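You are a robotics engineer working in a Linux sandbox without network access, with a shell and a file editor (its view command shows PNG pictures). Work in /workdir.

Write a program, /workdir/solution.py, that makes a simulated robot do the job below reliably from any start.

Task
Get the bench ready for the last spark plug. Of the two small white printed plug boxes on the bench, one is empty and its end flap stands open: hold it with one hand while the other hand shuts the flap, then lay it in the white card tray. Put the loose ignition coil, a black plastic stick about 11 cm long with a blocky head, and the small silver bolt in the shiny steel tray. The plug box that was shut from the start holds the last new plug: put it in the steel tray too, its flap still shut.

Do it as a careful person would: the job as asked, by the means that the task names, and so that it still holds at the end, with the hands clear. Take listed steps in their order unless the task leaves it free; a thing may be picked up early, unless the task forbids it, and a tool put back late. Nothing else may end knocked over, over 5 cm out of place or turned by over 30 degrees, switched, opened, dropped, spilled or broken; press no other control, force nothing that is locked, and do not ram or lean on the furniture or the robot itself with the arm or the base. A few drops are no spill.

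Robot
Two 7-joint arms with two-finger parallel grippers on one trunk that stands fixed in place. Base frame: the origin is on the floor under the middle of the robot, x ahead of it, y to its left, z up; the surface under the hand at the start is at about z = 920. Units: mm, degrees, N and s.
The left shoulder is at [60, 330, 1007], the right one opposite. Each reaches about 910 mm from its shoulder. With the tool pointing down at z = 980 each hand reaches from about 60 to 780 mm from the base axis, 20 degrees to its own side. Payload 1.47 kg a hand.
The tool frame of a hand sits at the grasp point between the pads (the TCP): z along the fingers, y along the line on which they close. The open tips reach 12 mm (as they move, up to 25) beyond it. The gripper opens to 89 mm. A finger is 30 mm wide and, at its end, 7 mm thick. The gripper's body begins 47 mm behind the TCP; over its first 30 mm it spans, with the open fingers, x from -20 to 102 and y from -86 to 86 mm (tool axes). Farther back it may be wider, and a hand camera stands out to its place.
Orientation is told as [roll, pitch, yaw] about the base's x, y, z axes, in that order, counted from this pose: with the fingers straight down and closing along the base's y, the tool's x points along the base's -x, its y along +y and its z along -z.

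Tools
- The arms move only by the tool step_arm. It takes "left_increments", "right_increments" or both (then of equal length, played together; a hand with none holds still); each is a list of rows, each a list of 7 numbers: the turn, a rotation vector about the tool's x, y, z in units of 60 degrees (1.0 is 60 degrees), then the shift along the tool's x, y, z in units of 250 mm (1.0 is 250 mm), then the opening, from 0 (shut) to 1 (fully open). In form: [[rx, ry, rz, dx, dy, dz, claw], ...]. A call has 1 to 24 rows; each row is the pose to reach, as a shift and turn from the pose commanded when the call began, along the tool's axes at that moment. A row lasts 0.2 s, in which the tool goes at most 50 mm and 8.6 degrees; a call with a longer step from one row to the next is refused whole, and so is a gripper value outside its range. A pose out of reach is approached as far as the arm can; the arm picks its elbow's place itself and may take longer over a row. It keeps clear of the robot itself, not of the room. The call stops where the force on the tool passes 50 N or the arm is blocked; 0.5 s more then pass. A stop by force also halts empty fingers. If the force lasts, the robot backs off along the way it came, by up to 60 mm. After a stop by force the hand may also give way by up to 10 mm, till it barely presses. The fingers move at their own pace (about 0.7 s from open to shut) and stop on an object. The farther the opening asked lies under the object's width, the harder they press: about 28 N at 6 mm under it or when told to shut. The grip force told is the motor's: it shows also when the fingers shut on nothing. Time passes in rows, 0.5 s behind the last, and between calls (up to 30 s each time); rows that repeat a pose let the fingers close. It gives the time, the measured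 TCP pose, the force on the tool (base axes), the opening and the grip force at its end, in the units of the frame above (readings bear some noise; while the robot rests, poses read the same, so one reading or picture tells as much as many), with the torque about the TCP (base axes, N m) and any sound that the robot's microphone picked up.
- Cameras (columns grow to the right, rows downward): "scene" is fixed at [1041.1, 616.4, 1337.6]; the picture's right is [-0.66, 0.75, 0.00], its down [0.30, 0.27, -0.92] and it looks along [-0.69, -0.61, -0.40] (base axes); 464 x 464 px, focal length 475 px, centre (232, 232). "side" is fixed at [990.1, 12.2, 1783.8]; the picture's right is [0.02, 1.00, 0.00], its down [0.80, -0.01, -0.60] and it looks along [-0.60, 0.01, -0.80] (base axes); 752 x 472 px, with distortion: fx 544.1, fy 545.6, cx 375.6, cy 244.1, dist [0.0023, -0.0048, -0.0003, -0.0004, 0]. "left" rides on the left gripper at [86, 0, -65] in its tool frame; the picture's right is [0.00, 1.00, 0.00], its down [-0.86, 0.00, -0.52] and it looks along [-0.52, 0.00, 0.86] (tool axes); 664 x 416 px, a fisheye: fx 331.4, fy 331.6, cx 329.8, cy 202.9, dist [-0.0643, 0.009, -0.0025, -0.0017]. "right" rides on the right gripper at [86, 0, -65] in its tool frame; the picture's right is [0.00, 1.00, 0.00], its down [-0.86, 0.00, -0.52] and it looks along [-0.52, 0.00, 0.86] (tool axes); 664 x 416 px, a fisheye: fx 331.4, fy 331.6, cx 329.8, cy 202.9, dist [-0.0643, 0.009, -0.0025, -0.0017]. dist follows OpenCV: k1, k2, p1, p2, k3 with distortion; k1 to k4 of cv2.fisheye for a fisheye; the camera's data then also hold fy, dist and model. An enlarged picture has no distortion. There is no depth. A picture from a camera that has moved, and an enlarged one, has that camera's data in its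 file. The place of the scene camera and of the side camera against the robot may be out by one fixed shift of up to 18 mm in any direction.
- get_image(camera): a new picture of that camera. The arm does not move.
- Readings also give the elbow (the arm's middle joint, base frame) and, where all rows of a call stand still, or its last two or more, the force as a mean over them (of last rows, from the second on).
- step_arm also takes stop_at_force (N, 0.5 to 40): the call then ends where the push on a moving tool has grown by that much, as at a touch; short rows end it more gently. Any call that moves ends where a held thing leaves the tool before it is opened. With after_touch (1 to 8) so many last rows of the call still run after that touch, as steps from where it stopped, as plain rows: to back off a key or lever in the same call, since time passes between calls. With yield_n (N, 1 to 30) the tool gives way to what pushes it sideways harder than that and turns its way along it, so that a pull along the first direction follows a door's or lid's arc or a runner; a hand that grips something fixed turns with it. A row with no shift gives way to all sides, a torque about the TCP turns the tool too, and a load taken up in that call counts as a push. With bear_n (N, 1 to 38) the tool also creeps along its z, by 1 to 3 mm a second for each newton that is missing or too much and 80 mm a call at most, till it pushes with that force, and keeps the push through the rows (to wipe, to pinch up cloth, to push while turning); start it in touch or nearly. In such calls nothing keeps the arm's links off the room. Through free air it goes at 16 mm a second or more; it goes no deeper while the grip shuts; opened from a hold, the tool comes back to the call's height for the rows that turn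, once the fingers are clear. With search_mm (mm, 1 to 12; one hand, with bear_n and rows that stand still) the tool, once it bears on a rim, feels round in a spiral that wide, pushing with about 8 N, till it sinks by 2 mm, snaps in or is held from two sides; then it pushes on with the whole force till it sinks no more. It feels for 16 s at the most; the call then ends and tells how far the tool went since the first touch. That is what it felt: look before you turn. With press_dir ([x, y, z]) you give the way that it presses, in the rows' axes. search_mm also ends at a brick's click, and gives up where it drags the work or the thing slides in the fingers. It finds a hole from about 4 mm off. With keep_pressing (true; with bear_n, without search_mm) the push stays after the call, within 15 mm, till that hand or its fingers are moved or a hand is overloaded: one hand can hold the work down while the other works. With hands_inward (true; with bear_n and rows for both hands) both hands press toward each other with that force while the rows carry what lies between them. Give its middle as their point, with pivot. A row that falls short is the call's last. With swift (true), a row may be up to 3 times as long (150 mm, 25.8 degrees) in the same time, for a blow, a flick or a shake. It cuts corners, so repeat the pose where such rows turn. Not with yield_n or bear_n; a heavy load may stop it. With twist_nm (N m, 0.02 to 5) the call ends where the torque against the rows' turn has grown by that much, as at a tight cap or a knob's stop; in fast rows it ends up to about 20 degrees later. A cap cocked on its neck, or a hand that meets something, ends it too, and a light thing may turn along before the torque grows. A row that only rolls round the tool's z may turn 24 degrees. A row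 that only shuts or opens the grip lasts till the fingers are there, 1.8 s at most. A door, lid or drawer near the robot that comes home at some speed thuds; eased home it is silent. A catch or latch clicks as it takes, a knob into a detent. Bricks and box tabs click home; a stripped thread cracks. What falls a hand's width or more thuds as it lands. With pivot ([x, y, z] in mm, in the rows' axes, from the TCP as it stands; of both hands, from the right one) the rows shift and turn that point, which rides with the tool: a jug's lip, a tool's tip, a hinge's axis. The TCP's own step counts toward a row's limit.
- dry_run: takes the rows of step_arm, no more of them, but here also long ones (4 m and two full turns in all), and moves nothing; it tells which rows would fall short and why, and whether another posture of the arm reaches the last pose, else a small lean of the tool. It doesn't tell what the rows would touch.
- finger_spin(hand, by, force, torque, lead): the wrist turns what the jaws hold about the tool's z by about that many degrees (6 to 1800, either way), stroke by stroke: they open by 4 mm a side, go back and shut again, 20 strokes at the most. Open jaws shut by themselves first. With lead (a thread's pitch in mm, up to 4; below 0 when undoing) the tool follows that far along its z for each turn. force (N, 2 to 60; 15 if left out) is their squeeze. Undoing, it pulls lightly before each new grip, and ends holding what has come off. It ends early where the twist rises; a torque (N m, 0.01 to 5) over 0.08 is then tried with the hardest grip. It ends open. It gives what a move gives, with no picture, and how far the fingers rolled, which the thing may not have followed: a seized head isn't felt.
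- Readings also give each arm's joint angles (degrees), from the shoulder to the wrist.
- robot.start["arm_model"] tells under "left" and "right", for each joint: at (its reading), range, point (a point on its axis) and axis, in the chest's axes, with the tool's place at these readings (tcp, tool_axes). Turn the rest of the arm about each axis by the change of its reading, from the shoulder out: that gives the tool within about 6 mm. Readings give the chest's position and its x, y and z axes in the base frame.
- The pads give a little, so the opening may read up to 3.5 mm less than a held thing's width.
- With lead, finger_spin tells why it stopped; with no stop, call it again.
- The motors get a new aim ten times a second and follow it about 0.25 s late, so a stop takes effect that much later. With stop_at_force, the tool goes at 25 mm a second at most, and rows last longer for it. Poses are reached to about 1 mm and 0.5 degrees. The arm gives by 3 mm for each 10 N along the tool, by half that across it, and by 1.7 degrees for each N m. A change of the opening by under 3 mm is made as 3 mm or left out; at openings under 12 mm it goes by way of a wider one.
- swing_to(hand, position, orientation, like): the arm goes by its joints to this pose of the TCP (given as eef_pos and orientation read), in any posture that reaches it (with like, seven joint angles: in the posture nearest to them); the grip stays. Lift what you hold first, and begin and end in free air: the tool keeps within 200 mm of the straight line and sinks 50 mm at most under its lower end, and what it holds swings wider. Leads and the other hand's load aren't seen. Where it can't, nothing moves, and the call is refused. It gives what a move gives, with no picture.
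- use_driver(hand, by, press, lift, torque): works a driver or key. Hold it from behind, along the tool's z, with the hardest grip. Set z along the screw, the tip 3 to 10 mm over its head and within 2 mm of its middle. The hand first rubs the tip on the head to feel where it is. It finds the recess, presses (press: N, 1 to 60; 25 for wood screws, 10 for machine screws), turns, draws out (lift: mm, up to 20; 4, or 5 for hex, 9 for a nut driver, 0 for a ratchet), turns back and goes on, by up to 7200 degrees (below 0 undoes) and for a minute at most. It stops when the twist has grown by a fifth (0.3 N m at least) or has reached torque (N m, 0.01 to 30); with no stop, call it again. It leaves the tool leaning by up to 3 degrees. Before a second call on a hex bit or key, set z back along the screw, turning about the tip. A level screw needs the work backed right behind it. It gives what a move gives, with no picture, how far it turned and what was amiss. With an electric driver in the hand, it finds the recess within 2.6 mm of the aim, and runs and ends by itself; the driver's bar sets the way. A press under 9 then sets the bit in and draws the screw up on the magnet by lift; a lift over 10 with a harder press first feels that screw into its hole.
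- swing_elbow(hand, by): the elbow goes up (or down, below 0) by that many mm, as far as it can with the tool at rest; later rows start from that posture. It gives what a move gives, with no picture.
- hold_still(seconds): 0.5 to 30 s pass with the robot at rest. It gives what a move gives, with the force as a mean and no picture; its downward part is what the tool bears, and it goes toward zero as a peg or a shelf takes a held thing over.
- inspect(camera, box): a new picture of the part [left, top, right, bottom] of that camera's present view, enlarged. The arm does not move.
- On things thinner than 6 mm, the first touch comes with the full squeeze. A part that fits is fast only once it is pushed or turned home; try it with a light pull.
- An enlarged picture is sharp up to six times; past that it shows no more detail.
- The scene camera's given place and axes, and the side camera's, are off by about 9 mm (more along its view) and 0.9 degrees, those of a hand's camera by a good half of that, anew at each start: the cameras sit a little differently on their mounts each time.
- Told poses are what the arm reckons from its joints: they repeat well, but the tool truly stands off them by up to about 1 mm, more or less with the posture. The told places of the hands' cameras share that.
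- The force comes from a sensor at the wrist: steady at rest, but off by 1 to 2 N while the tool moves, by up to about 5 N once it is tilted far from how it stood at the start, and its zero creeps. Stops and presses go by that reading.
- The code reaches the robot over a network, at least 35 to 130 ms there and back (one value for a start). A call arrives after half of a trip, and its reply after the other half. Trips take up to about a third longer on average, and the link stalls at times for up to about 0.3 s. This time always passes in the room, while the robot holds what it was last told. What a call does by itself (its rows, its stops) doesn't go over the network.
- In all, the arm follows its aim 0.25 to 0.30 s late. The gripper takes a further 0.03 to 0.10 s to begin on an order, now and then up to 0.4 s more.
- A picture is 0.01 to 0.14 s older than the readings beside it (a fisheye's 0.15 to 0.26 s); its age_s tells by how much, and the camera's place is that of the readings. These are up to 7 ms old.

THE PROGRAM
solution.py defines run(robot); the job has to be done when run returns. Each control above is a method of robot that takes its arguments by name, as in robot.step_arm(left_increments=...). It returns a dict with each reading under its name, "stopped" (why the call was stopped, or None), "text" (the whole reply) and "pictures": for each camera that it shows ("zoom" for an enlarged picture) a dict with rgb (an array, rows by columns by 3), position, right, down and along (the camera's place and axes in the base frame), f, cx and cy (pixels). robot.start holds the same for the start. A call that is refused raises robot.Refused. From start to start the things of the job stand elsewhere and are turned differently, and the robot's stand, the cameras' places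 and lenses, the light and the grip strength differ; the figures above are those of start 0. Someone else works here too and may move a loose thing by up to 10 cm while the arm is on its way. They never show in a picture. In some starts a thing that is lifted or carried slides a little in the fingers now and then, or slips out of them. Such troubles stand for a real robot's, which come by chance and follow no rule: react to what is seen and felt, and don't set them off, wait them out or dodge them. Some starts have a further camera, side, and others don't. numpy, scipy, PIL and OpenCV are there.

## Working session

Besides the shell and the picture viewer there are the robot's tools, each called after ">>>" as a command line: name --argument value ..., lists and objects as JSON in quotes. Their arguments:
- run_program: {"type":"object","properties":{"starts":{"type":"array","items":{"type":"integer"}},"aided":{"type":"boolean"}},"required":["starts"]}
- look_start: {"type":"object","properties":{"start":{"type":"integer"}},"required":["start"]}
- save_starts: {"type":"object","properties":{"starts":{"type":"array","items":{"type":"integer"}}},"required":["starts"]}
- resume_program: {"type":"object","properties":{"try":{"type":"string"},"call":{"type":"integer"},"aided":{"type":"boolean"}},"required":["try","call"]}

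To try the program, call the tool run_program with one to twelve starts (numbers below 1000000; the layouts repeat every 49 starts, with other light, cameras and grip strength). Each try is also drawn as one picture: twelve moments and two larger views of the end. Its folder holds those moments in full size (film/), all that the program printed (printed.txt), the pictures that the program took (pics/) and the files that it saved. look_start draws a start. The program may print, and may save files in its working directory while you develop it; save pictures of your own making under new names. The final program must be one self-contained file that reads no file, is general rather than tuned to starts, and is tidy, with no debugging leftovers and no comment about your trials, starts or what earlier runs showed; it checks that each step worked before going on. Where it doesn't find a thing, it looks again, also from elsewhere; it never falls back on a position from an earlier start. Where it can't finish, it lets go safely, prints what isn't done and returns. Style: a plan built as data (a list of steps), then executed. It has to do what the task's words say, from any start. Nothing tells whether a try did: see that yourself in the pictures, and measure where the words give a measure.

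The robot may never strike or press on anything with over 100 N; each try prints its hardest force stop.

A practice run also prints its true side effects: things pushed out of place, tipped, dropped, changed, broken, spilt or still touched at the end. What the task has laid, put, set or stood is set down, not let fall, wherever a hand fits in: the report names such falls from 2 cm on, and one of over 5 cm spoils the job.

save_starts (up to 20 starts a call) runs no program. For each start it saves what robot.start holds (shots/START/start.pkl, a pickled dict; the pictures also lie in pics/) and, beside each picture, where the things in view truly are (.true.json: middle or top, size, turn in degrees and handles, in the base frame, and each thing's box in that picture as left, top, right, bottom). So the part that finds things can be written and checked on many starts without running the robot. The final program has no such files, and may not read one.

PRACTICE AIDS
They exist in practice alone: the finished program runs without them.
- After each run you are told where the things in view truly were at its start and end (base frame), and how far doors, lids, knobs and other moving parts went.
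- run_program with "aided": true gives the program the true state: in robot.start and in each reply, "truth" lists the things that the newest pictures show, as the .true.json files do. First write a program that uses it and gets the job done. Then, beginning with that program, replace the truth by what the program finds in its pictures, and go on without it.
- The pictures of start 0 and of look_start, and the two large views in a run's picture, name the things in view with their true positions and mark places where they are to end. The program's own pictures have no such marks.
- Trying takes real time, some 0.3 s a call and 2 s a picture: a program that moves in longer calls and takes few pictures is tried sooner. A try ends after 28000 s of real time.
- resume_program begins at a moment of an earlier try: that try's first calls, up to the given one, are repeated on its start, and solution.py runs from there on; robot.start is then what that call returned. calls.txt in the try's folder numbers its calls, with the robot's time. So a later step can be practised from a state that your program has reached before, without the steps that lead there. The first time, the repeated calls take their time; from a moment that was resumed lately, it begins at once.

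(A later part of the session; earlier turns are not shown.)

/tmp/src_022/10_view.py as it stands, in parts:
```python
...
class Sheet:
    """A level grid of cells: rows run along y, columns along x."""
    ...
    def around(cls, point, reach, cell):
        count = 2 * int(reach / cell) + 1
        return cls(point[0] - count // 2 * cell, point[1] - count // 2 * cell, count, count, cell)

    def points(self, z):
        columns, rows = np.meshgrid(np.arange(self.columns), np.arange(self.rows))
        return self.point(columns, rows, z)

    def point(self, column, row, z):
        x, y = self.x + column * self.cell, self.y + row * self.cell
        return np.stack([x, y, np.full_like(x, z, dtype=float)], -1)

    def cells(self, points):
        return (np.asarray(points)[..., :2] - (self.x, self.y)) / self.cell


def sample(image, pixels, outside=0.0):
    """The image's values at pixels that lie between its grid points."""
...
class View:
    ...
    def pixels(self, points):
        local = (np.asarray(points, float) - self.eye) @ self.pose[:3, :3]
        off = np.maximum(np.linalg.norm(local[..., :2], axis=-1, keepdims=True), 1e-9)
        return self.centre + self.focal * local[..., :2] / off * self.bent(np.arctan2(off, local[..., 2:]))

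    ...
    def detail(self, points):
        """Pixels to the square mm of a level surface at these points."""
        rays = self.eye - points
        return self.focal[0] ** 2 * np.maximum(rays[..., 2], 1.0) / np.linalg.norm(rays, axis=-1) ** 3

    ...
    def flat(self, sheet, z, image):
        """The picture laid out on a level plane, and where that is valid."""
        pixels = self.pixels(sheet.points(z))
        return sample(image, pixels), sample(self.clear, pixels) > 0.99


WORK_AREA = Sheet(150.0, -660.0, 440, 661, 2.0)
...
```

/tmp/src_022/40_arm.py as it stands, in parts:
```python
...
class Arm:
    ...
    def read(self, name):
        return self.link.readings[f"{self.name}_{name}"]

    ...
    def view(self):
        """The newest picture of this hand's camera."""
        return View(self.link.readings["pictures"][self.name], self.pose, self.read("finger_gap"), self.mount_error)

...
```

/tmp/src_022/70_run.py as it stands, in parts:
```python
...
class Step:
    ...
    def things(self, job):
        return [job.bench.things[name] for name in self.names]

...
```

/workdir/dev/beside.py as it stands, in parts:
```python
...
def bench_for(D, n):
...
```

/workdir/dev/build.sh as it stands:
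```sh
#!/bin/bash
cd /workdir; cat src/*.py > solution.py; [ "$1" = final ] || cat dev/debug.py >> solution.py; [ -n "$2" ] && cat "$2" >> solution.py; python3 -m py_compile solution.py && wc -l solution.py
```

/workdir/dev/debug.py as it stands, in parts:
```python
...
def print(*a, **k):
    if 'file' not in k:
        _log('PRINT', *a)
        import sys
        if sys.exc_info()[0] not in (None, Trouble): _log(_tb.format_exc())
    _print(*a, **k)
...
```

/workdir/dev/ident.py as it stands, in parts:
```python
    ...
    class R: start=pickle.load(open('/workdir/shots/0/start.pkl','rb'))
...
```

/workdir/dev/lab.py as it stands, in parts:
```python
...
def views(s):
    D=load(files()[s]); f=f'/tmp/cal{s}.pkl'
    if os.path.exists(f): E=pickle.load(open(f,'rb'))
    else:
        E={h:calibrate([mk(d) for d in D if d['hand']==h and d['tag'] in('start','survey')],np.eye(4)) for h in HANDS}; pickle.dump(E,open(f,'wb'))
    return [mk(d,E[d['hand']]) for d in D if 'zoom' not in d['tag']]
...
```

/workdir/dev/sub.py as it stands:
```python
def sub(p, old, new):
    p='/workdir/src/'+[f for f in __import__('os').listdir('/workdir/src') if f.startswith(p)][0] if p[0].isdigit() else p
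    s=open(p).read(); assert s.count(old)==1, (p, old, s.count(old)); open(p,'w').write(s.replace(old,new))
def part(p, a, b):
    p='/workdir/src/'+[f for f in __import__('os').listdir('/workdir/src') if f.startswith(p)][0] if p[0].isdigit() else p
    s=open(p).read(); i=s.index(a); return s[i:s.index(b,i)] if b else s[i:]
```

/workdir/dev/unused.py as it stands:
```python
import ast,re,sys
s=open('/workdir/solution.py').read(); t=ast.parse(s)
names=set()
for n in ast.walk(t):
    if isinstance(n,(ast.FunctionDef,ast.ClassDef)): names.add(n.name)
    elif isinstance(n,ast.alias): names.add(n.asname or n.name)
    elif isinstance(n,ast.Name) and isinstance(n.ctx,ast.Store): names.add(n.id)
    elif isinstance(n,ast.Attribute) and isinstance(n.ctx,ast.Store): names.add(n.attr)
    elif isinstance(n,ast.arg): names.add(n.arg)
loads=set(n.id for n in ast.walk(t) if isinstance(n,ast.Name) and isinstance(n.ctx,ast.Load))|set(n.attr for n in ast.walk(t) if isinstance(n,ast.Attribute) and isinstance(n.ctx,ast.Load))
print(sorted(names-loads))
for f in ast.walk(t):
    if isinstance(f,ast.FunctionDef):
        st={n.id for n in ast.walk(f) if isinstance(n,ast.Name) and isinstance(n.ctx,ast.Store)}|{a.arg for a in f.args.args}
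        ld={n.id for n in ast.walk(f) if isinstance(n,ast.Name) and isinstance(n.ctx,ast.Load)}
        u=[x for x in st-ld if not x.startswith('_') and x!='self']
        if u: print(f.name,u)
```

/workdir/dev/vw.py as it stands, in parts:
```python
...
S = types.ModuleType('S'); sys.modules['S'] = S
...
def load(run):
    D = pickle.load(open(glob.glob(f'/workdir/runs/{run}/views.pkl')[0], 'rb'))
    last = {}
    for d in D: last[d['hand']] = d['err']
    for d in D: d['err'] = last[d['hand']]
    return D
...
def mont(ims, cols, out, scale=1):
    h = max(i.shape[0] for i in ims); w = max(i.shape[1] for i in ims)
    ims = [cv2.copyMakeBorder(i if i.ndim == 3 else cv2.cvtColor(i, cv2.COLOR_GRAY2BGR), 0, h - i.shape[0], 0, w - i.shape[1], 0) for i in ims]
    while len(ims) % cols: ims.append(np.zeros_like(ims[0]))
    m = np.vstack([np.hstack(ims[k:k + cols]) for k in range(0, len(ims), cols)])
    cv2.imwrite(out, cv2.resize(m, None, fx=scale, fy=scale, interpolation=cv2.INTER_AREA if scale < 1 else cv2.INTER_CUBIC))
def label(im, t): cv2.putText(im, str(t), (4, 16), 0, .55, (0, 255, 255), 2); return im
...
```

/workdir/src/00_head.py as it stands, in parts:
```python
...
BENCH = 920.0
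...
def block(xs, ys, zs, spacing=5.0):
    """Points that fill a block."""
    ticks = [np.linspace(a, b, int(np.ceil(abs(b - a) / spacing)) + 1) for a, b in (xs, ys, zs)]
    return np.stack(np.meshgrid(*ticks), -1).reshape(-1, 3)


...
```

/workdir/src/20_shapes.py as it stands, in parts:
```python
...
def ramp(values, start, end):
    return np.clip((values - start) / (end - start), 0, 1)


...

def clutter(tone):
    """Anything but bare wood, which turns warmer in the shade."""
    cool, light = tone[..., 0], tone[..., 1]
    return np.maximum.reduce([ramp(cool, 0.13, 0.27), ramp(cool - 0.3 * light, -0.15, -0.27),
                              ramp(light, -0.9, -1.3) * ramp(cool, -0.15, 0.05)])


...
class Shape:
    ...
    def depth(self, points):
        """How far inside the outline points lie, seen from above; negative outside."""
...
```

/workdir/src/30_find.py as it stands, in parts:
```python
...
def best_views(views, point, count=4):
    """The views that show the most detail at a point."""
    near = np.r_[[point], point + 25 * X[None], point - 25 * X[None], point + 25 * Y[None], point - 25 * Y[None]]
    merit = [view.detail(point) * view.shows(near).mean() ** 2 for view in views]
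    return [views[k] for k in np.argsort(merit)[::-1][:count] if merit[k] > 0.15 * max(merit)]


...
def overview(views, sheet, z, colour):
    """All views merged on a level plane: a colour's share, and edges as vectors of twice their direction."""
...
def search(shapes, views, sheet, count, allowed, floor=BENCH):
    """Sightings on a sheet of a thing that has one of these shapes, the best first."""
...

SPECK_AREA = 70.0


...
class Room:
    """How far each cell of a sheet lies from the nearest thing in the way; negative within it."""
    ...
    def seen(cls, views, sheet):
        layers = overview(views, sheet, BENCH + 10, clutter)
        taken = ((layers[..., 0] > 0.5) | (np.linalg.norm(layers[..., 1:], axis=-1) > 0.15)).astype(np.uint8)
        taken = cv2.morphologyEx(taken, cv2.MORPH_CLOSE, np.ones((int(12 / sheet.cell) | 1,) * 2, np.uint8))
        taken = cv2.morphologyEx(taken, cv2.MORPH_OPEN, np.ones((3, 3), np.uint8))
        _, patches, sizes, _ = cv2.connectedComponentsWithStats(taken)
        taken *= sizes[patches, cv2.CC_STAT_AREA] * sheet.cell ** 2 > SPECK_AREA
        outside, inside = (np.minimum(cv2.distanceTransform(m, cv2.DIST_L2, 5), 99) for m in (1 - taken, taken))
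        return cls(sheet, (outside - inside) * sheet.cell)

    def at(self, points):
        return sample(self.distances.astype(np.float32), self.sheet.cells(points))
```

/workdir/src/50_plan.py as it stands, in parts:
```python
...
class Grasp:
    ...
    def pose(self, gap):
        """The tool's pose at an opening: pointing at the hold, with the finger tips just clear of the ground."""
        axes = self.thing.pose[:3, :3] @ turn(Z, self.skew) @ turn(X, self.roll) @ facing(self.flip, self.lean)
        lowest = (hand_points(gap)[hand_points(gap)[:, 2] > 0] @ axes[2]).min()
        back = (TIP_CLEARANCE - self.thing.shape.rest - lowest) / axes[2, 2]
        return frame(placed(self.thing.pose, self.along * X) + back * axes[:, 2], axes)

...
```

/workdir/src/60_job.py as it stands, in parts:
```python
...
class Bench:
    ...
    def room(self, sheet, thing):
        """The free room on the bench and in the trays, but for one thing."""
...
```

View /tmp/m.png

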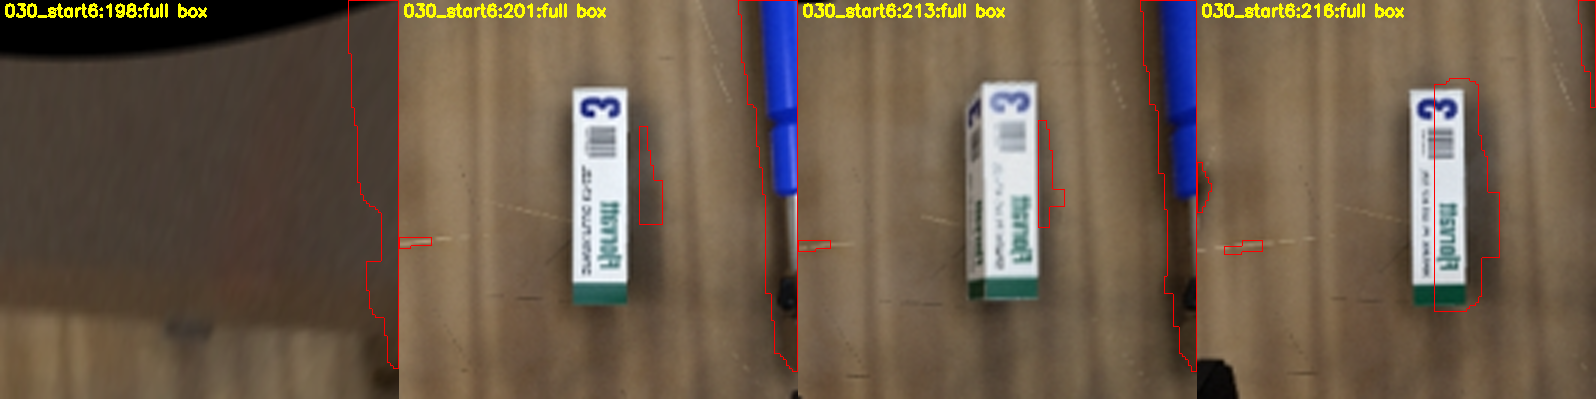

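```bash
cd /workdir && cat > dev/phantom.py <<'E'
import glob,re,sys
n=0
for f in sorted(glob.glob('runs/*/log.txt')):
    if int(f[5:8])<int(sys.argv[1]): continue
    L=[l for l in open(f).read().split('\n') if '] grasp' in l or '=====' in l]
    for a,b in zip(L,L[1:]):
        A,B=(re.search(r'\[ *(\d+).*\] grasp (.*) (left|right) along (\S+) flip (\S+) lean (\S+) roll (\S+) skew (\S+) open (\S+) crowd (\S+)',l) for l in (a,b))
        if A and B:
            n+=1
            c=lambda m: .15*abs(int(m[6]))+.3*abs(int(m[7]))+.012*int(m[7])**2+.25*abs(int(m[8]))+float(m[10])
            if c(B)-c(A)>3 or A[4]!=B[4] or A[9]!=B[9]: print(f[5:-8],B[1],A[2],A.groups()[2:],'->',B.groups()[2:])
print(n)
E
python3 dev/phantom.py 21
cat > /tmp/t.py <<'E'
import sys; sys.path.insert(0,'/workdir/dev')
from beside import *
D=load('030_start6')
for n in (201,213,216,225):
    v=view(at(D,n))
    for name,p in (('shadow',(670,-105,930)),('shadow2',(674,-95,930)),('wood',(690,-105,920)),('wood left',(610,-105,920)),('box',(648,-105,945))):
        pts=np.array(p)+S.block((-2,2),(-12,12),(0,0),2)
        print(n,name,S.sample(v.tone,v.pixels(pts)).mean(0), S.sample(v.rgb,v.pixels(pts)).mean(0))
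E
python3 /tmp/t.py
```

```text
021_start126 35 empty box ('right', '-20', '180', '0', '0', '0', '41', '0.0') -> ('right', '-28', '180', '0', '0', '0', '41', '1.7')
021_start130 35 empty box ('right', '-28', '180', '20', '0', '0', '41', '0.0') -> ('right', '20', '180', '10', '0', '0', '41', '23.3')
021_start130 54 empty box ('right', '-8', '180', '0', '0', '0', '41', '25.5') -> ('right', '-20', '180', '0', '0', '0', '41', '1.3')
021_start130 130 full box ('left', '-10', '0', '30', '16', '0', '41', '0.0') -> ('left', '0', '0', '30', '16', '0', '41', '0.0')
021_start130 255 full box ('left', '0', '180', '0', '0', '-20', '54', '8.8') -> ('left', '-10', '180', '0', '0', '20', '54', '13.6')
021_start132 115 full box ('right', '10', '180', '20', '0', '0', '41', '0.0') -> ('right', '-30', '180', '30', '0', '0', '41', '0.0')
021_start133 71 coil ('left', '3', '180', '0', '0', '0', '37', '0.0') -> ('left', '3', '0', '0', '0', '-40', '69', '0.0')
021_start133 114 full box ('left', '0', '0', '30', '0', '0', '41', '12.0') -> ('left', '0', '0', '30', '0', '0', '41', '19.7')
021_start133 138 full box ('left', '-10', '0', '0', '0', '0', '41', '0.0') -> ('left', '0', '0', '0', '0', '0', '41', '0.0')
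021_start135 35 empty box ('right', '-28', '180', '0', '0', '0', '41', '0.0') -> ('right', '-35', '180', '0', '0', '0', '41', '0.0')
021_start136 35 empty box ('right', '-28', '180', '0', '0', '0', '41', '0.0') -> ('right', '5', '180', '-10', '0', '0', '41', '0.0')
021_start136 112 full box ('left', '0', '0', '30', '16', '0', '41', '0.0') -> ('right', '10', '180', '30', '8', '0', '41', '0.0')
021_start137 115 full box ('left', '0', '0', '30', '8', '0', '41', '0.0') -> ('left', '0', '0', '20', '0', '40', '74', '0.0')
021_start138 35 empty box ('right', '-28', '180', '0', '0', '0', '41', '0.0') -> ('right', '-28', '180', '0', '0', '0', '34', '18.0')
021_start138 72 coil ('left', '3', '180', '0', '-16', '0', '37', '0.0') -> ('left', '10', '180', '0', '-16', '0', '37', '0.1')
021_start138 115 full box ('right', '0', '180', '20', '8', '0', '41', '0.0') -> ('right', '20', '180', '10', '8', '0', '41', '0.0')
022_start140 84 coil ('left', '3', '180', '0', '0', '0', '30', '39.7') -> ('left', '3', '180', '0', '0', '0', '37', '0.0')
022_start142 35 empty box ('right', '-28', '180', '0', '0', '20', '54', '0.0') -> ('right', '-8', '0', '0', '0', '0', '41', '0.0')
022_start142 147 full box ('left', '0', '0', '30', '0', '40', '74', '23.9') -> ('left', '0', '0', '30', '0', '20', '54', '0.0')
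022_start144 46 empty box ('right', '-28', '180', '-10', '-24', '0', '34', '0.5') -> ('right', '-28', '180', '0', '0', '0', '41', '0.0')
022_start144 149 full box ('right', '0', '180', '30', '0', '-40', '74', '0.0') -> ('right', '0', '180', '30', '8', '-40', '74', '0.0')
022_start145 85 coil ('left', '16', '180', '30', '-8', '0', '30', '27.0') -> ('left', '3', '180', '0', '-8', '0', '37', '0.0')
022_start146 35 empty box ('right', '-28', '180', '0', '0', '0', '41', '0.0') -> ('right', '20', '180', '0', '0', '0', '41', '0.0')
022_start146 133 full box ('left', '0', '0', '30', '0', '0', '41', '0.0') -> ('left', '-20', '0', '30', '24', '0', '41', '0.0')
022_start146 148 full box ('left', '-30', '0', '20', '16', '0', '41', '5.9') -> ('left', '0', '0', '30', '0', '0', '41', '0.0')
022_start147 35 empty box ('right', '-28', '180', '0', '0', '0', '41', '0.0') -> ('right', '-28', '180', '0', '0', '0', '41', '23.6')
022_start148 78 coil ('left', '10', '180', '0', '-8', '0', '37', '0.0') -> ('left', '3', '180', '0', '-8', '0', '37', '0.0')
022_start149 35 empty box ('right', '-28', '180', '0', '0', '0', '41', '0.3') -> ('right', '-35', '180', '0', '0', '0', '41', '0.0')
022_start151 35 empty box ('right', '-28', '180', '0', '0', '-20', '54', '32.8') -> ('right', '-8', '180', '0', '0', '0', '41', '0.0')
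022_start151 112 full box ('left', '-30', '0', '30', '16', '0', '41', '13.5') -> ('left', '-20', '0', '30', '8', '0', '41', '3.0')
024_start152 58 empty box ('right', '5', '180', '-10', '0', '0', '34', '0.0') -> ('right', '-8', '180', '0', '0', '0', '41', '0.0')
024_start158 113 full box ('left', '0', '0', '30', '16', '20', '54', '0.0') -> ('left', '-10', '0', '30', '16', '0', '41', '0.0')
025_start164 111 full box ('left', '-10', '0', '30', '8', '0', '41', '0.0') -> ('left', '0', '0', '30', '8', '0', '41', '0.0')
025_start165 112 full box ('right', '-10', '0', '10', '0', '0', '41', '0.0') -> ('right', '0', '0', '10', '0', '0', '41', '0.0')
025_start166 121 bolt ('left', '-12', '0', '0', '0', '0', '28', '0.0') -> ('left', '-4', '0', '0', '0', '0', '28', '2.5')
025_start168 78 coil ('left', '3', '180', '0', '0', '0', '37', '0.0') -> ('left', '16', '180', '0', '0', '0', '37', '13.1')
025_start169 46 empty box ('right', '5', '180', '-10', '-8', '0', '34', '12.1') -> ('left', '5', '180', '-10', '-24', '0', '41', '0.0')
025_start169 63 empty box ('right', '20', '0', '20', '0', '0', '41', '0.0') -> ('right', '5', '180', '-10', '-8', '0', '41', '2.9')
025_start169 157 full box ('left', '0', '0', '10', '-24', '0', '34', '9.4') -> ('left', '0', '0', '20', '-24', '0', '34', '11.2')
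025_start172 35 empty box ('right', '-35', '180', '0', '8', '0', '41', '0.0') -> ('right', '-35', '180', '-10', '8', '0', '41', '2.7')
025_start174 35 empty box ('right', '-28', '180', '0', '0', '0', '41', '0.0') -> ('right', '5', '180', '-10', '0', '0', '41', '0.0')
025_start176 95 bolt ('left', '-4', '0', '0', '0', '40', '57', '0.0') -> ('left', '2', '180', '0', '0', '20', '40', '3.1')
027_start0 67 empty box ('left', '-20', '180', '0', '0', '-40', '74', '10.4') -> ('left', '-28', '180', '0', '0', '0', '41', '0.0')
027_start6 100 empty box ('right', '-35', '180', '0', '0', '0', '41', '10.4') -> ('right', '-28', '180', '0', '0', '40', '74', '14.1')
027_start6 179 full box ('left', '0', '0', '20', '0', '0', '41', '0.0') -> ('left', '-30', '0', '20', '8', '0', '41', '3.2')
028_start14 276 empty box ('right', '-20', '180', '0', '0', '0', '41', '0.0') -> ('right', '-28', '180', '0', '0', '0', '41', '0.0')
028_start6 46 empty box ('right', '-28', '180', '0', '0', '0', '34', '0.0') -> ('right', '5', '180', '-10', '0', '0', '41', '0.0')
028_start6 126 empty box ('left', '-28', '180', '0', '0', '0', '34', '10.0') -> ('right', '5', '180', '-10', '0', '0', '41', '2.5')
028_start6 145 empty box ('left', '-28', '180', '0', '0', '0', '41', '0.0') -> ('right', '-35', '180', '0', '0', '0', '41', '3.7')
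028_start6 173 empty box ('right', '-8', '180', '0', '0', '0', '41', '0.0') -> ('right', '-28', '180', '0', '0', '0', '41', '0.0')
028_start6 264 empty box ('right', '-20', '180', '0', '0', '0', '41', '0.0') -> ('right', '-28', '180', '0', '0', '0', '41', '0.0')
028_start6 282 empty box ('right', '-20', '180', '0', '0', '0', '41', '0.0') -> ('right', '-28', '180', '0', '0', '0', '41', '0.0')
028_start6 451 empty box ('left', '-28', '0', '0', '0', '0', '41', '0.0') -> ('left', '20', '0', '0', '0', '0', '41', '0.0')
028_start6 514 full box ('left', '-10', '0', '20', '0', '0', '41', '0.0') -> ('left', '-30', '0', '10', '8', '0', '41', '10.3')
029_start22 75 empty box ('right', '5', '180', '-10', '0', '0', '41', '2.2') -> ('right', '-8', '180', '0', '0', '0', '41', '0.0')
029_start22 132 bolt ('left', '-4', '0', '0', '0', '0', '28', '0.0') -> ('left', '2', '180', '0', '0', '0', '28', '0.0')
029_start6 95 empty box ('right', '-35', '180', '10', '-24', '0', '34', '18.8') -> ('right', '-28', '180', '0', '0', '0', '41', '0.0')
029_start6 208 full box ('left', '-10', '0', '20', '0', '0', '41', '0.0') -> ('left', '-30', '0', '20', '16', '0', '41', '2.3')
029_start7 73 empty box ('left', '5', '180', '-10', '0', '0', '41', '0.0') -> ('left', '-8', '180', '0', '0', '0', '41', '0.0')
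030_start6 201 full box ('left', '-10', '0', '20', '0', '0', '41', '0.0') -> ('left', '-10', '0', '30', '24', '0', '41', '10.0')
030_start6 228 full box ('left', '-10', '0', '30', '24', '0', '41', '5.5') -> ('left', '0', '0', '20', '0', '0', '41', '0.0')
348
201 shadow [ 0.23 -0.32] [75.37 67.73 60.22]
201 shadow2 [ 0.16 -0.35] [75.69 65.84 55.84]
201 wood [0.05 0.12] [134.34 114.05  88.72]
201 wood left [0.04 0.05] [125.31 104.5   82.07]
201 box [0.49 0.8 ] [222.62 231.38 236.98]
213 shadow [ 0.2  -0.08] [90.77 81.09 70.22]
213 shadow2 [ 0.1  -0.09] [95.82 82.41 66.27]
213 wood [0.05 0.19] [133.16 113.85  87.93]
213 wood left [0.05 0.09] [119.8  101.07  79.12]
213 box [0.48 0.82] [210.85 219.85 221.08]
216 shadow [ 0.21 -0.31] [71.93 63.8  55.95]
216 shadow2 [ 0.14 -0.33] [73.14 62.55 52.03]
216 wood [0.04 0.12] [126.72 107.56  82.88]
216 wood left [0.03 0.04] [116.    96.01  74.54]
216 box [0.51 0.79] [205.57 215.9  221.75]
225 shadow [0.54 0.76] [189.63 198.59 200.06]
225 shadow2 [0.3  0.42] [149.35 141.   128.16]
225 wood [0.06 0.17] [124.48 105.46  78.52]
225 wood left [-0.02 -0.03] [106.04  83.82  60.07]
225 box [0.58 0.74] [181.5  194.83 198.3 ]
```

```bash
cd /workdir && cat > dev/roomimg2.py <<'E'
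import sys; sys.path.insert(0,'/workdir/dev')
from beside import *
ims=[]
c0=S.clutter
def c1(tone):
    return c0(tone - np.float32([1,0]) * 0.12 * S.ramp(tone[...,1:], 0.15, -0.25).astype('f4'))
def c2(tone):
    cool, light = tone[..., 0], tone[..., 1]
    return np.maximum.reduce([S.ramp(cool - 0.1 * S.ramp(light, 0.2, -0.1), 0.13, 0.27), S.ramp(cool - 0.3 * light, -0.15, -0.27),
                              S.ramp(light, -0.9, -1.3) * S.ramp(cool, -0.15, 0.05)])
for a in sys.argv[1:]:
    run,n,name=a.split(':'); n=int(n); D=load(run); S.clutter=c0
    b,setk=bench_for(D,n); nxt=[d for d in D if d['n']>n][0]; setk(nxt); t=b.things[name]
    b.later_views=[view(d) for d in D if d['n']<=n and d['tag']!='look over the bench' and d['load'] is None and d['tool'][2,3]>S.LOOKOUT_HEIGHT-20][-2:]
    sheet=S.Sheet.around(t.pose[:3,3],110,1.5)
    v=view(at(D,n)); flat,valid=v.flat(sheet,S.BENCH+10,v.rgb.astype(np.float32))
    im=cv2.resize(np.ascontiguousarray(flat[...,::-1]).astype(np.uint8),None,fx=2.5,fy=2.5,interpolation=cv2.INTER_CUBIC)
    for c,col,w in((c0,(0,0,255),2),(c2,(0,255,0),1)):
        S.clutter=c; r=b.room(sheet,t)
        m=cv2.resize((r.distances<0).astype(np.uint8),None,fx=2.5,fy=2.5,interpolation=0)
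        cv2.drawContours(im,cv2.findContours(m,cv2.RETR_LIST,cv2.CHAIN_APPROX_NONE)[0],-1,col,w)
    ims.append(label(im,a))
mont(ims,4,'/tmp/m.png')
E
python3 dev/roomimg2.py "030_start6:201:full box" "021_start130:35:empty box" "021_start138:35:empty box" "022_start147:35:empty box" "025_start168:78:coil" "025_start174:35:empty box" "022_start146:35:empty box" "022_start146:133:full box" "021_start136:35:empty box" "021_start132:115:full box" "021_start137:115:full box" "021_start133:71:coil" "021_start133:114:full box" "022_start142:35:empty box" "022_start151:112:full box" "025_start176:95:bolt"
```

```text
(no output)
```

View /tmp/m.png

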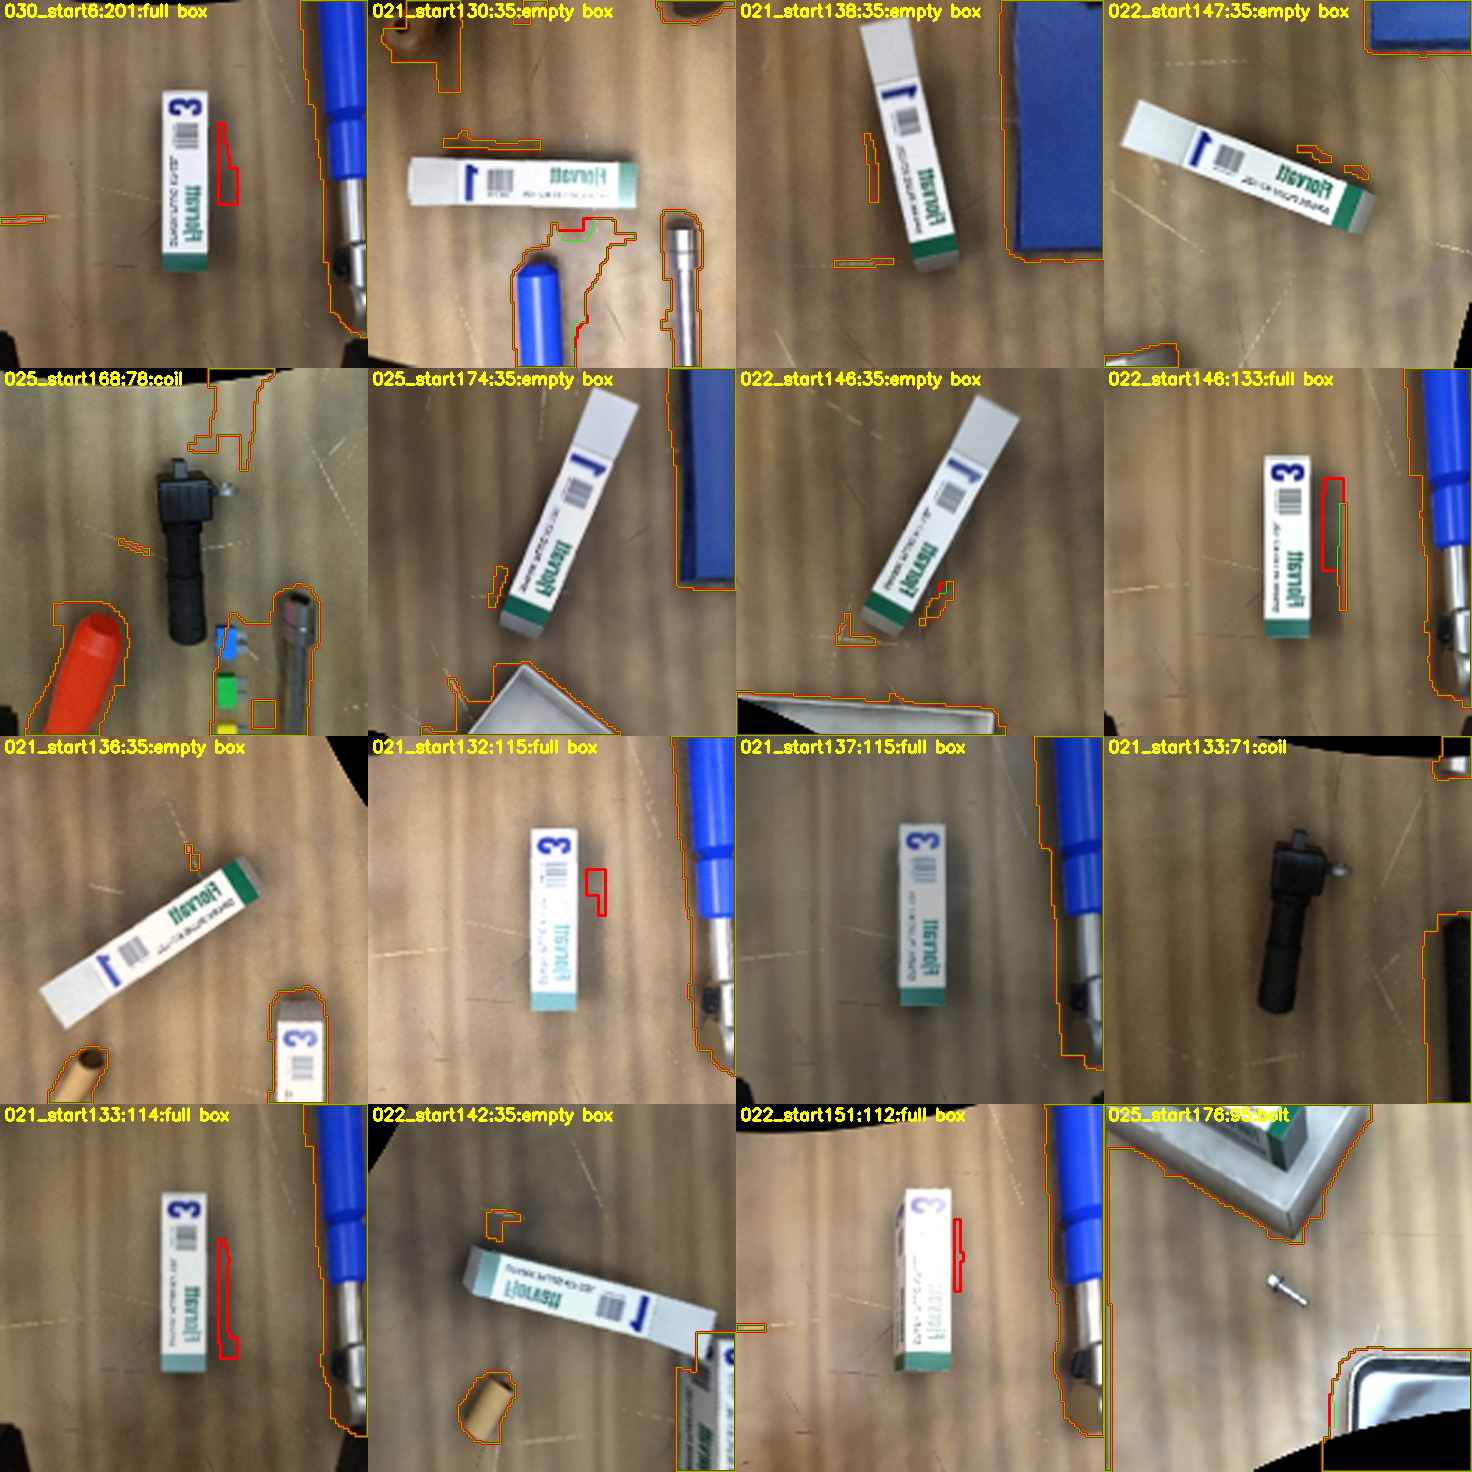

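```bash
cd /workdir && cp -r src /tmp/src_030 && python3 - <<'E'
exec(open('dev/sub.py').read())
sub('20','''def clutter(tone):
    """Anything but bare wood, which turns warmer in the shade."""
    cool, light = tone[..., 0], tone[..., 1]
    return np.maximum.reduce([ramp(cool, 0.13, 0.27), ramp(cool - 0.3 * light, -0.15, -0.27),
                              ramp(light, -0.9, -1.3) * ramp(cool, -0.15, 0.05)])
''','''def clutter(tone, sheen=0.0):
    """Anything but bare wood, which in the shade turns warmer, or cooler by its sheen."""
    cool, light = tone[..., 0], tone[..., 1]
    return np.maximum.reduce([ramp(cool - sheen * ramp(light, 0.2, -0.1), 0.13, 0.27),
                              ramp(cool - 0.3 * light, -0.15, -0.27),
                              ramp(light, -0.9, -1.3) * ramp(cool, -0.15, 0.05)])
''')
sub('30','''SPECK_AREA = 70.0
''','''SLIVER_WIDTH = 10.0
''')
sub('30','''        layers = overview(views, sheet, BENCH + 10, clutter)
''','''        """The room that views show. Slivers are taken for scratches and the edges of shadows."""
        layers = overview(views, sheet, BENCH + 10, lambda tone: clutter(tone, 0.1))
''')
sub('30','''        _, patches, sizes, _ = cv2.connectedComponentsWithStats(taken)
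        taken *= sizes[patches, cv2.CC_STAT_AREA] * sheet.cell ** 2 > SPECK_AREA
''','''        patches = cv2.connectedComponents(taken)[1]
        taken *= np.isin(patches, patches[2 * sheet.cell * cv2.distanceTransform(taken, cv2.DIST_L2, 5) > SLIVER_WIDTH])
''')
E
cat > dev/roomimg3.py <<'E'
import sys,re; sys.path.insert(0,'/workdir/dev')
from beside import *
O=types.ModuleType('O'); sys.modules['O']=O
exec(compile(''.join(open(f).read() for f in sorted(glob.glob('/tmp/src_030/*.py'))),'old','exec'),O.__dict__)
new=S.Room.seen; ims=[]
def show(run,n,name,D,force=False):
    b,setk=bench_for(D,n); nxt=[d for d in D if d['n']>n][0]; setk(nxt); t=b.things[name]
    if t.pose is None: return
    b.later_views=[view(d) for d in D if d['n']<=n and d['tag']!='look over the bench' and d['load'] is None and d['tool'][2,3]>S.LOOKOUT_HEIGHT-20][-2:]
    sheet=S.Sheet.around(t.pose[:3,3],110,1.5)
    v=view(at(D,n)); flat,valid=v.flat(sheet,S.BENCH+10,v.rgb.astype(np.float32))
    im=cv2.resize(np.ascontiguousarray(flat[...,::-1]).astype(np.uint8),None,fx=1.7,fy=1.7,interpolation=cv2.INTER_CUBIC)
    M=[]
    for c,col,w in((O.Room.seen,(0,0,255),2),(new,(0,255,0),1)):
        S.Room.seen=c; r=b.room(sheet,t); M.append(r.distances<0)
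        m=cv2.resize((r.distances<0).astype(np.uint8),None,fx=1.7,fy=1.7,interpolation=0)
        cv2.drawContours(im,cv2.findContours(m,cv2.RETR_LIST,cv2.CHAIN_APPROX_NONE)[0],-1,col,w)
    near=-t.depth(sheet.points(S.BENCH))<30
    d=(M[0]&~M[1]).sum()*2.25
    print(run,n,name,'removed',d,'near old/new',(M[0]&near).sum()*2.25,(M[1]&near).sum()*2.25,flush=True)
    if force or d>150 or (M[1]&near).any(): ims.append(label(im,f'{run[4:]}:{n}'))
for a in sys.argv[1:]:
    if ':' in a:
        run,n,name=a.split(':'); show(run,int(n),name,load(run),True)
    else:
        for f in sorted(glob.glob(f'/workdir/runs/{a}*/log.txt')):
            run=f.split('/')[-2]; D=load(run); seen=set()
            L=[l for l in open(f).read().split('\n') if '] grasp' in l or '=====' in l]
            for x,y in zip(L,L[1:]):
                A,B=(re.search(r'\[ *(\d+).*\] grasp (.*) (left|right) along',l) for l in (x,y))
                if A and B and A[2] not in seen:
                    seen.add(A[2])
                    try: show(run,int(B[1]),A[2],D)
                    except Exception as e: print(run,'ERR',repr(e))
mont(ims,6,'/tmp/m.png')
E
python3 dev/roomimg3.py "030_start6:201:full box" "021_start130:35:empty box" "021_start138:35:empty box" "022_start147:35:empty box" "025_start168:78:coil" "025_start174:35:empty box" "022_start146:35:empty box" "022_start146:133:full box" "021_start136:35:empty box" "021_start132:115:full box" "021_start137:115:full box" "021_start133:71:coil" "021_start133:114:full box" "022_start142:35:empty box" "022_start151:112:full box" "025_start176:95:bolt"
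```

```text
030_start6 201 full box removed 555.75 near old/new 425.25 0.0
021_start130 35 empty box removed 535.5 near old/new 1446.75 960.75
021_start138 35 empty box removed 411.75 near old/new 326.25 0.0
022_start147 35 empty box removed 207.0 near old/new 207.0 0.0
025_start168 78 coil removed 92.25 near old/new 1316.25 1224.0
025_start174 35 empty box removed 157.5 near old/new 504.0 346.5
022_start146 35 empty box removed 454.5 near old/new 454.5 0.0
022_start146 133 full box removed 918.0 near old/new 918.0 0.0
021_start136 35 empty box removed 87.75 near old/new 123.75 36.0
021_start132 115 full box removed 252.0 near old/new 252.0 0.0
021_start137 115 full box removed 0.0 near old/new 0.0 0.0
021_start133 71 coil removed 0.0 near old/new 0.0 0.0
021_start133 114 full box removed 504.0 near old/new 504.0 0.0
022_start142 35 empty box removed 0.0 near old/new 488.25 488.25
022_start151 112 full box removed 285.75 near old/new 204.75 0.0
025_start176 95 bolt removed 56.25 near old/new 317.25 317.25
```

View /tmp/m.png

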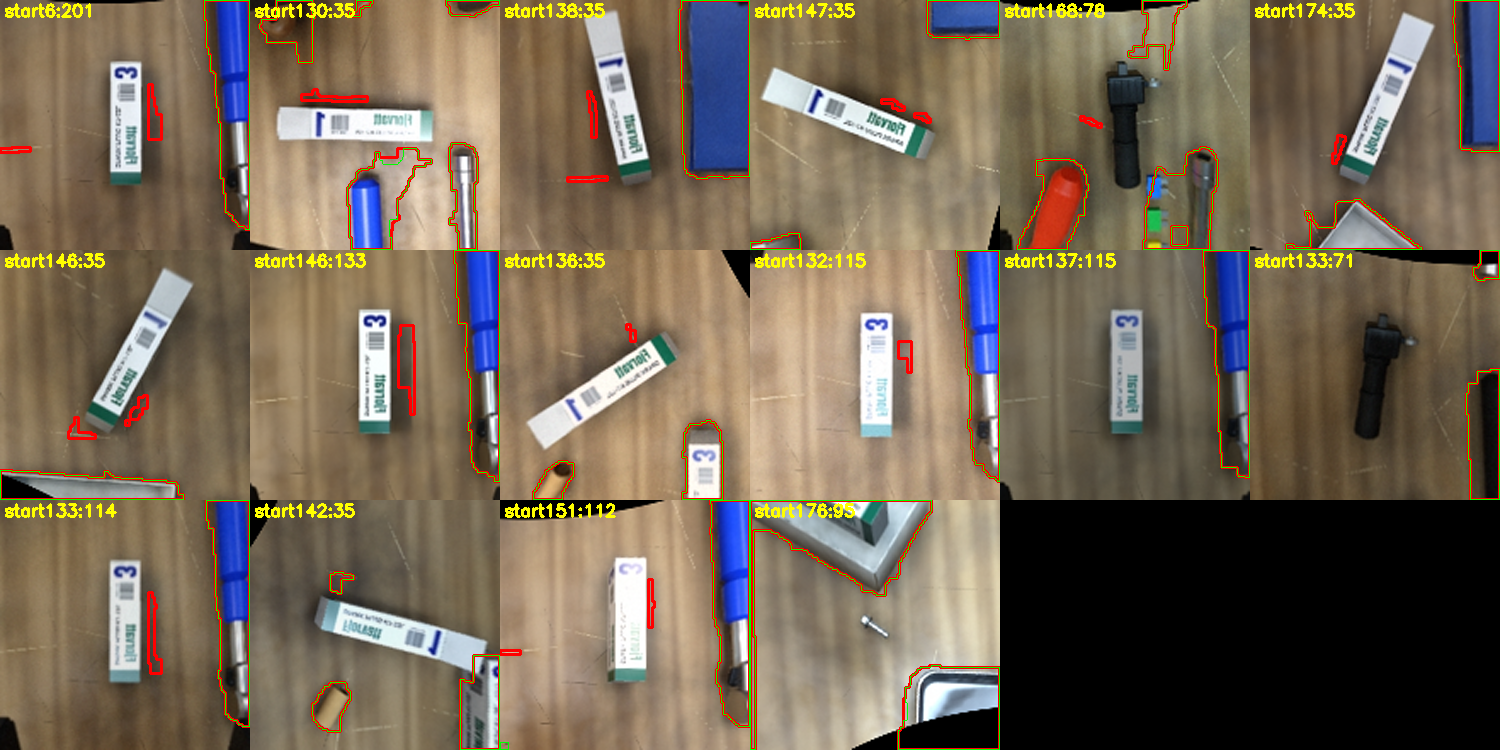

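```bash
cd /workdir && cat > dev/roomimg4.py <<'E'
import sys,re; sys.path.insert(0,'/workdir/dev')
from beside import *
O=types.ModuleType('O'); sys.modules['O']=O
exec(compile(''.join(open(f).read() for f in sorted(glob.glob('/tmp/src_030/*.py'))),'old','exec'),O.__dict__)
ims=[]
for a in sys.argv[1:]:
  for f in sorted(glob.glob(f'/workdir/runs/{a}*/views.pkl')):
    run=f.split('/')[-2]; D=load(run); b,setk=bench_for(D,35)
    for sheet in (S.WORK_AREA,S.Sheet(250.,-560.,380,760,1.5)):
      o,n=((R.seen(b.backdrop,sheet).distances<0).astype(np.uint8) for R in (O.Room,S.Room))
      k,lab,st,cen=cv2.connectedComponentsWithStats(o)
      for i in range(1,k):
        m=lab==i
        if (n[m]>0).mean()<0.5 and st[i,4]*sheet.cell**2>110:
            p=sheet.point(np.array(cen[i,0]),np.array(cen[i,1]),S.BENCH+5)
            if cv2.pointPolygonTest(b.outline,S.WORK_AREA.cells(p).tolist(),True)<3: continue
            v=S.best_views(b.backdrop,p)
            if not v: continue
            sh=S.Sheet.around(p,40,0.8); flat,_=v[0].flat(sh,S.BENCH+5,v[0].rgb)
            im=np.ascontiguousarray(flat[...,::-1]).astype(np.uint8)
            mm=S.sample(m.astype(np.float32),sheet.cells(sh.points(0.)))>.5
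            cv2.drawContours(im,cv2.findContours(mm.astype(np.uint8),cv2.RETR_LIST,cv2.CHAIN_APPROX_NONE)[0],-1,(0,0,255),1)
            cv2.putText(im,f'{run[9:]} {sheet.cell}',(2,10),0,.35,(0,255,255),1); ims.append(im)
print(len(ims)); mont(ims[:210],15,'/tmp/m.png')
E
timeout 570 python3 dev/roomimg4.py 022 024 025
```

```text
50
```

View /tmp/m.png

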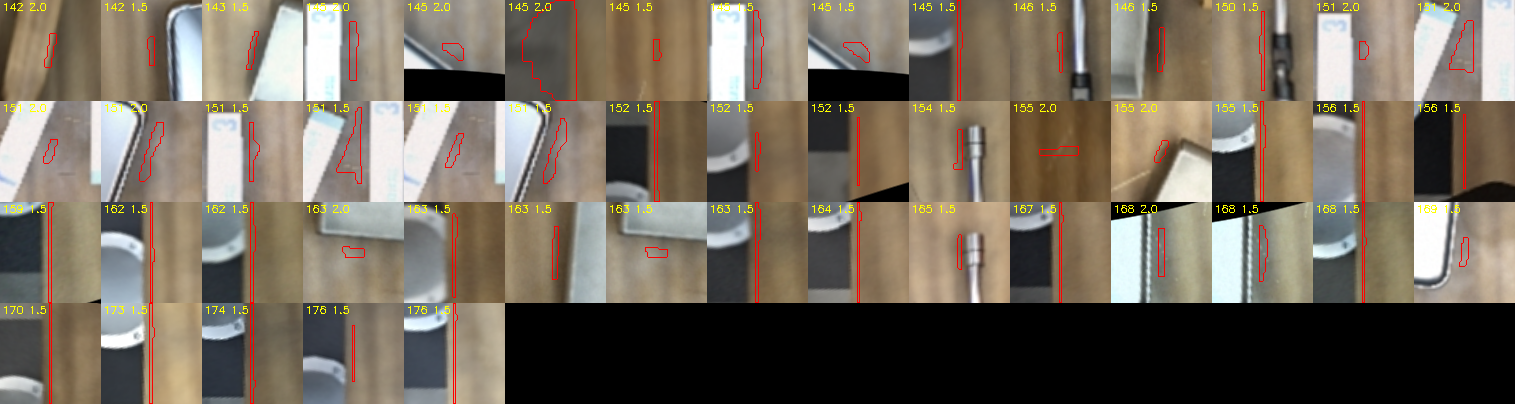

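```bash
cd /workdir && cat > /tmp/t.py <<'E'
import sys; sys.path.insert(0,'/workdir/dev')
from beside import *
O=types.ModuleType('O'); sys.modules['O']=O
exec(compile(''.join(open(f).read() for f in sorted(glob.glob('/tmp/src_030/*.py'))),'old','exec'),O.__dict__)
ims=[]
for run in ('022_start145','022_start151','024_start156'):
    D=load(run); b,setk=bench_for(D,35); sheet=S.WORK_AREA
    tot=0;w=1e-9
    for v in b.backdrop:
        f,ok=v.flat(sheet,S.BENCH,v.rgb); k=(ok*v.detail(sheet.points(S.BENCH))**2)[...,None]; tot=tot+f*k; w=w+k
    im=np.ascontiguousarray((tot/w)[...,::-1]).astype(np.uint8)
    for R,col,wd in((O.Room,(0,0,255),2),(S.Room,(0,255,0),1)):
        m=(R.seen(b.backdrop,sheet).distances<0).astype(np.uint8)
        cv2.drawContours(im,cv2.findContours(m,cv2.RETR_LIST,cv2.CHAIN_APPROX_NONE)[0],-1,col,wd)
    cv2.polylines(im,[b.outline],True,(255,255,0),1)
    ims.append(label(im,run))
mont(ims,3,'/tmp/m.png',1.1)
E
python3 /tmp/t.py; grep -n "SLIVER\|sheen" src/*.py
```

```text
src/20_shapes.py:23:def clutter(tone, sheen=0.0):
src/20_shapes.py:24:    """Anything but bare wood, which in the shade turns warmer, or cooler by its sheen."""
src/20_shapes.py:26:    return np.maximum.reduce([ramp(cool - sheen * ramp(light, 0.2, -0.1), 0.13, 0.27),
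src/30_find.py:256:SLIVER_WIDTH = 10.0
src/30_find.py:273:        taken *= np.isin(patches, patches[2 * sheet.cell * cv2.distanceTransform(taken, cv2.DIST_L2, 5) > SLIVER_WIDTH])
```

View /tmp/m.png

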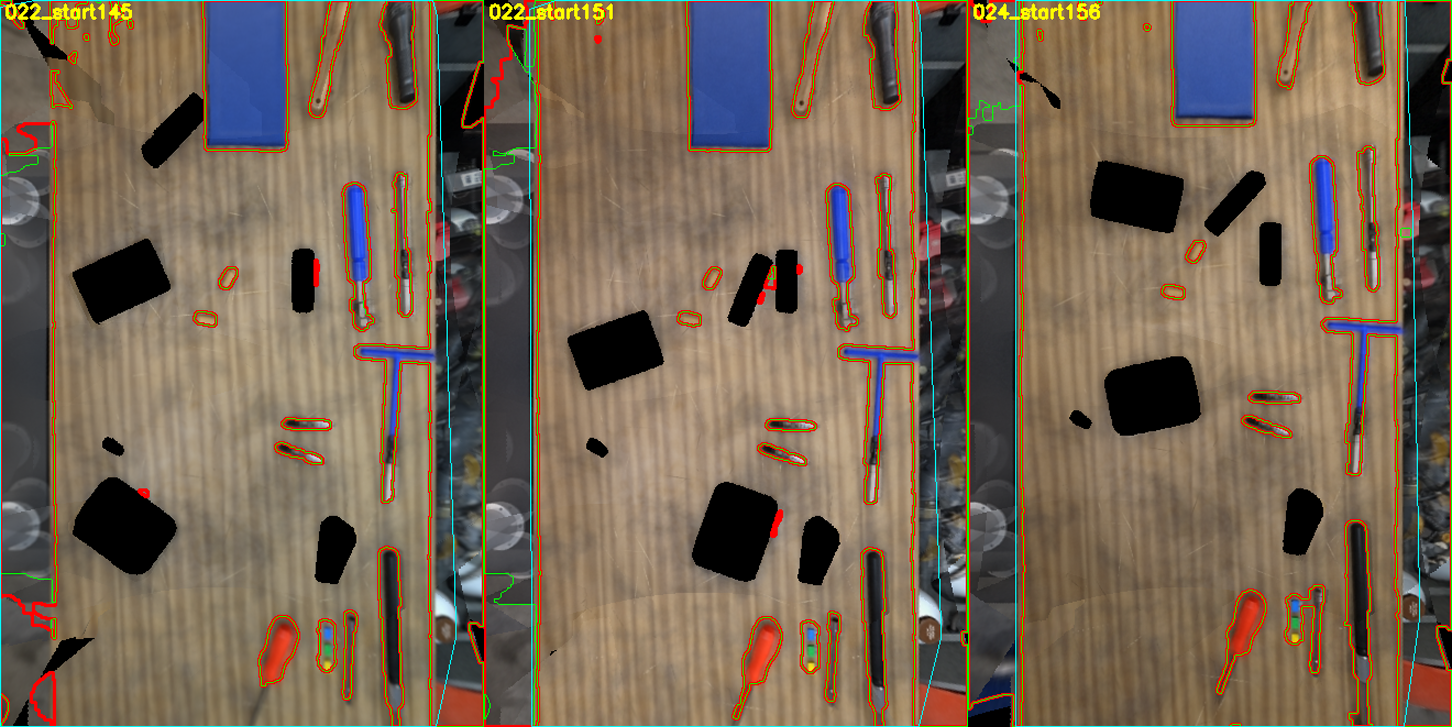

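```bash
cd /workdir && dev/build.sh final && awk 'length>120{print FILENAME": "FNR}' solution.py; python3 dev/unused.py; python3 -m pyflakes solution.py 2>/dev/null; dev/build.sh
```

```text
1855 solution.py
['_', '__init__', '__post_init__', '_tray', '_trays']
1932 solution.py
```

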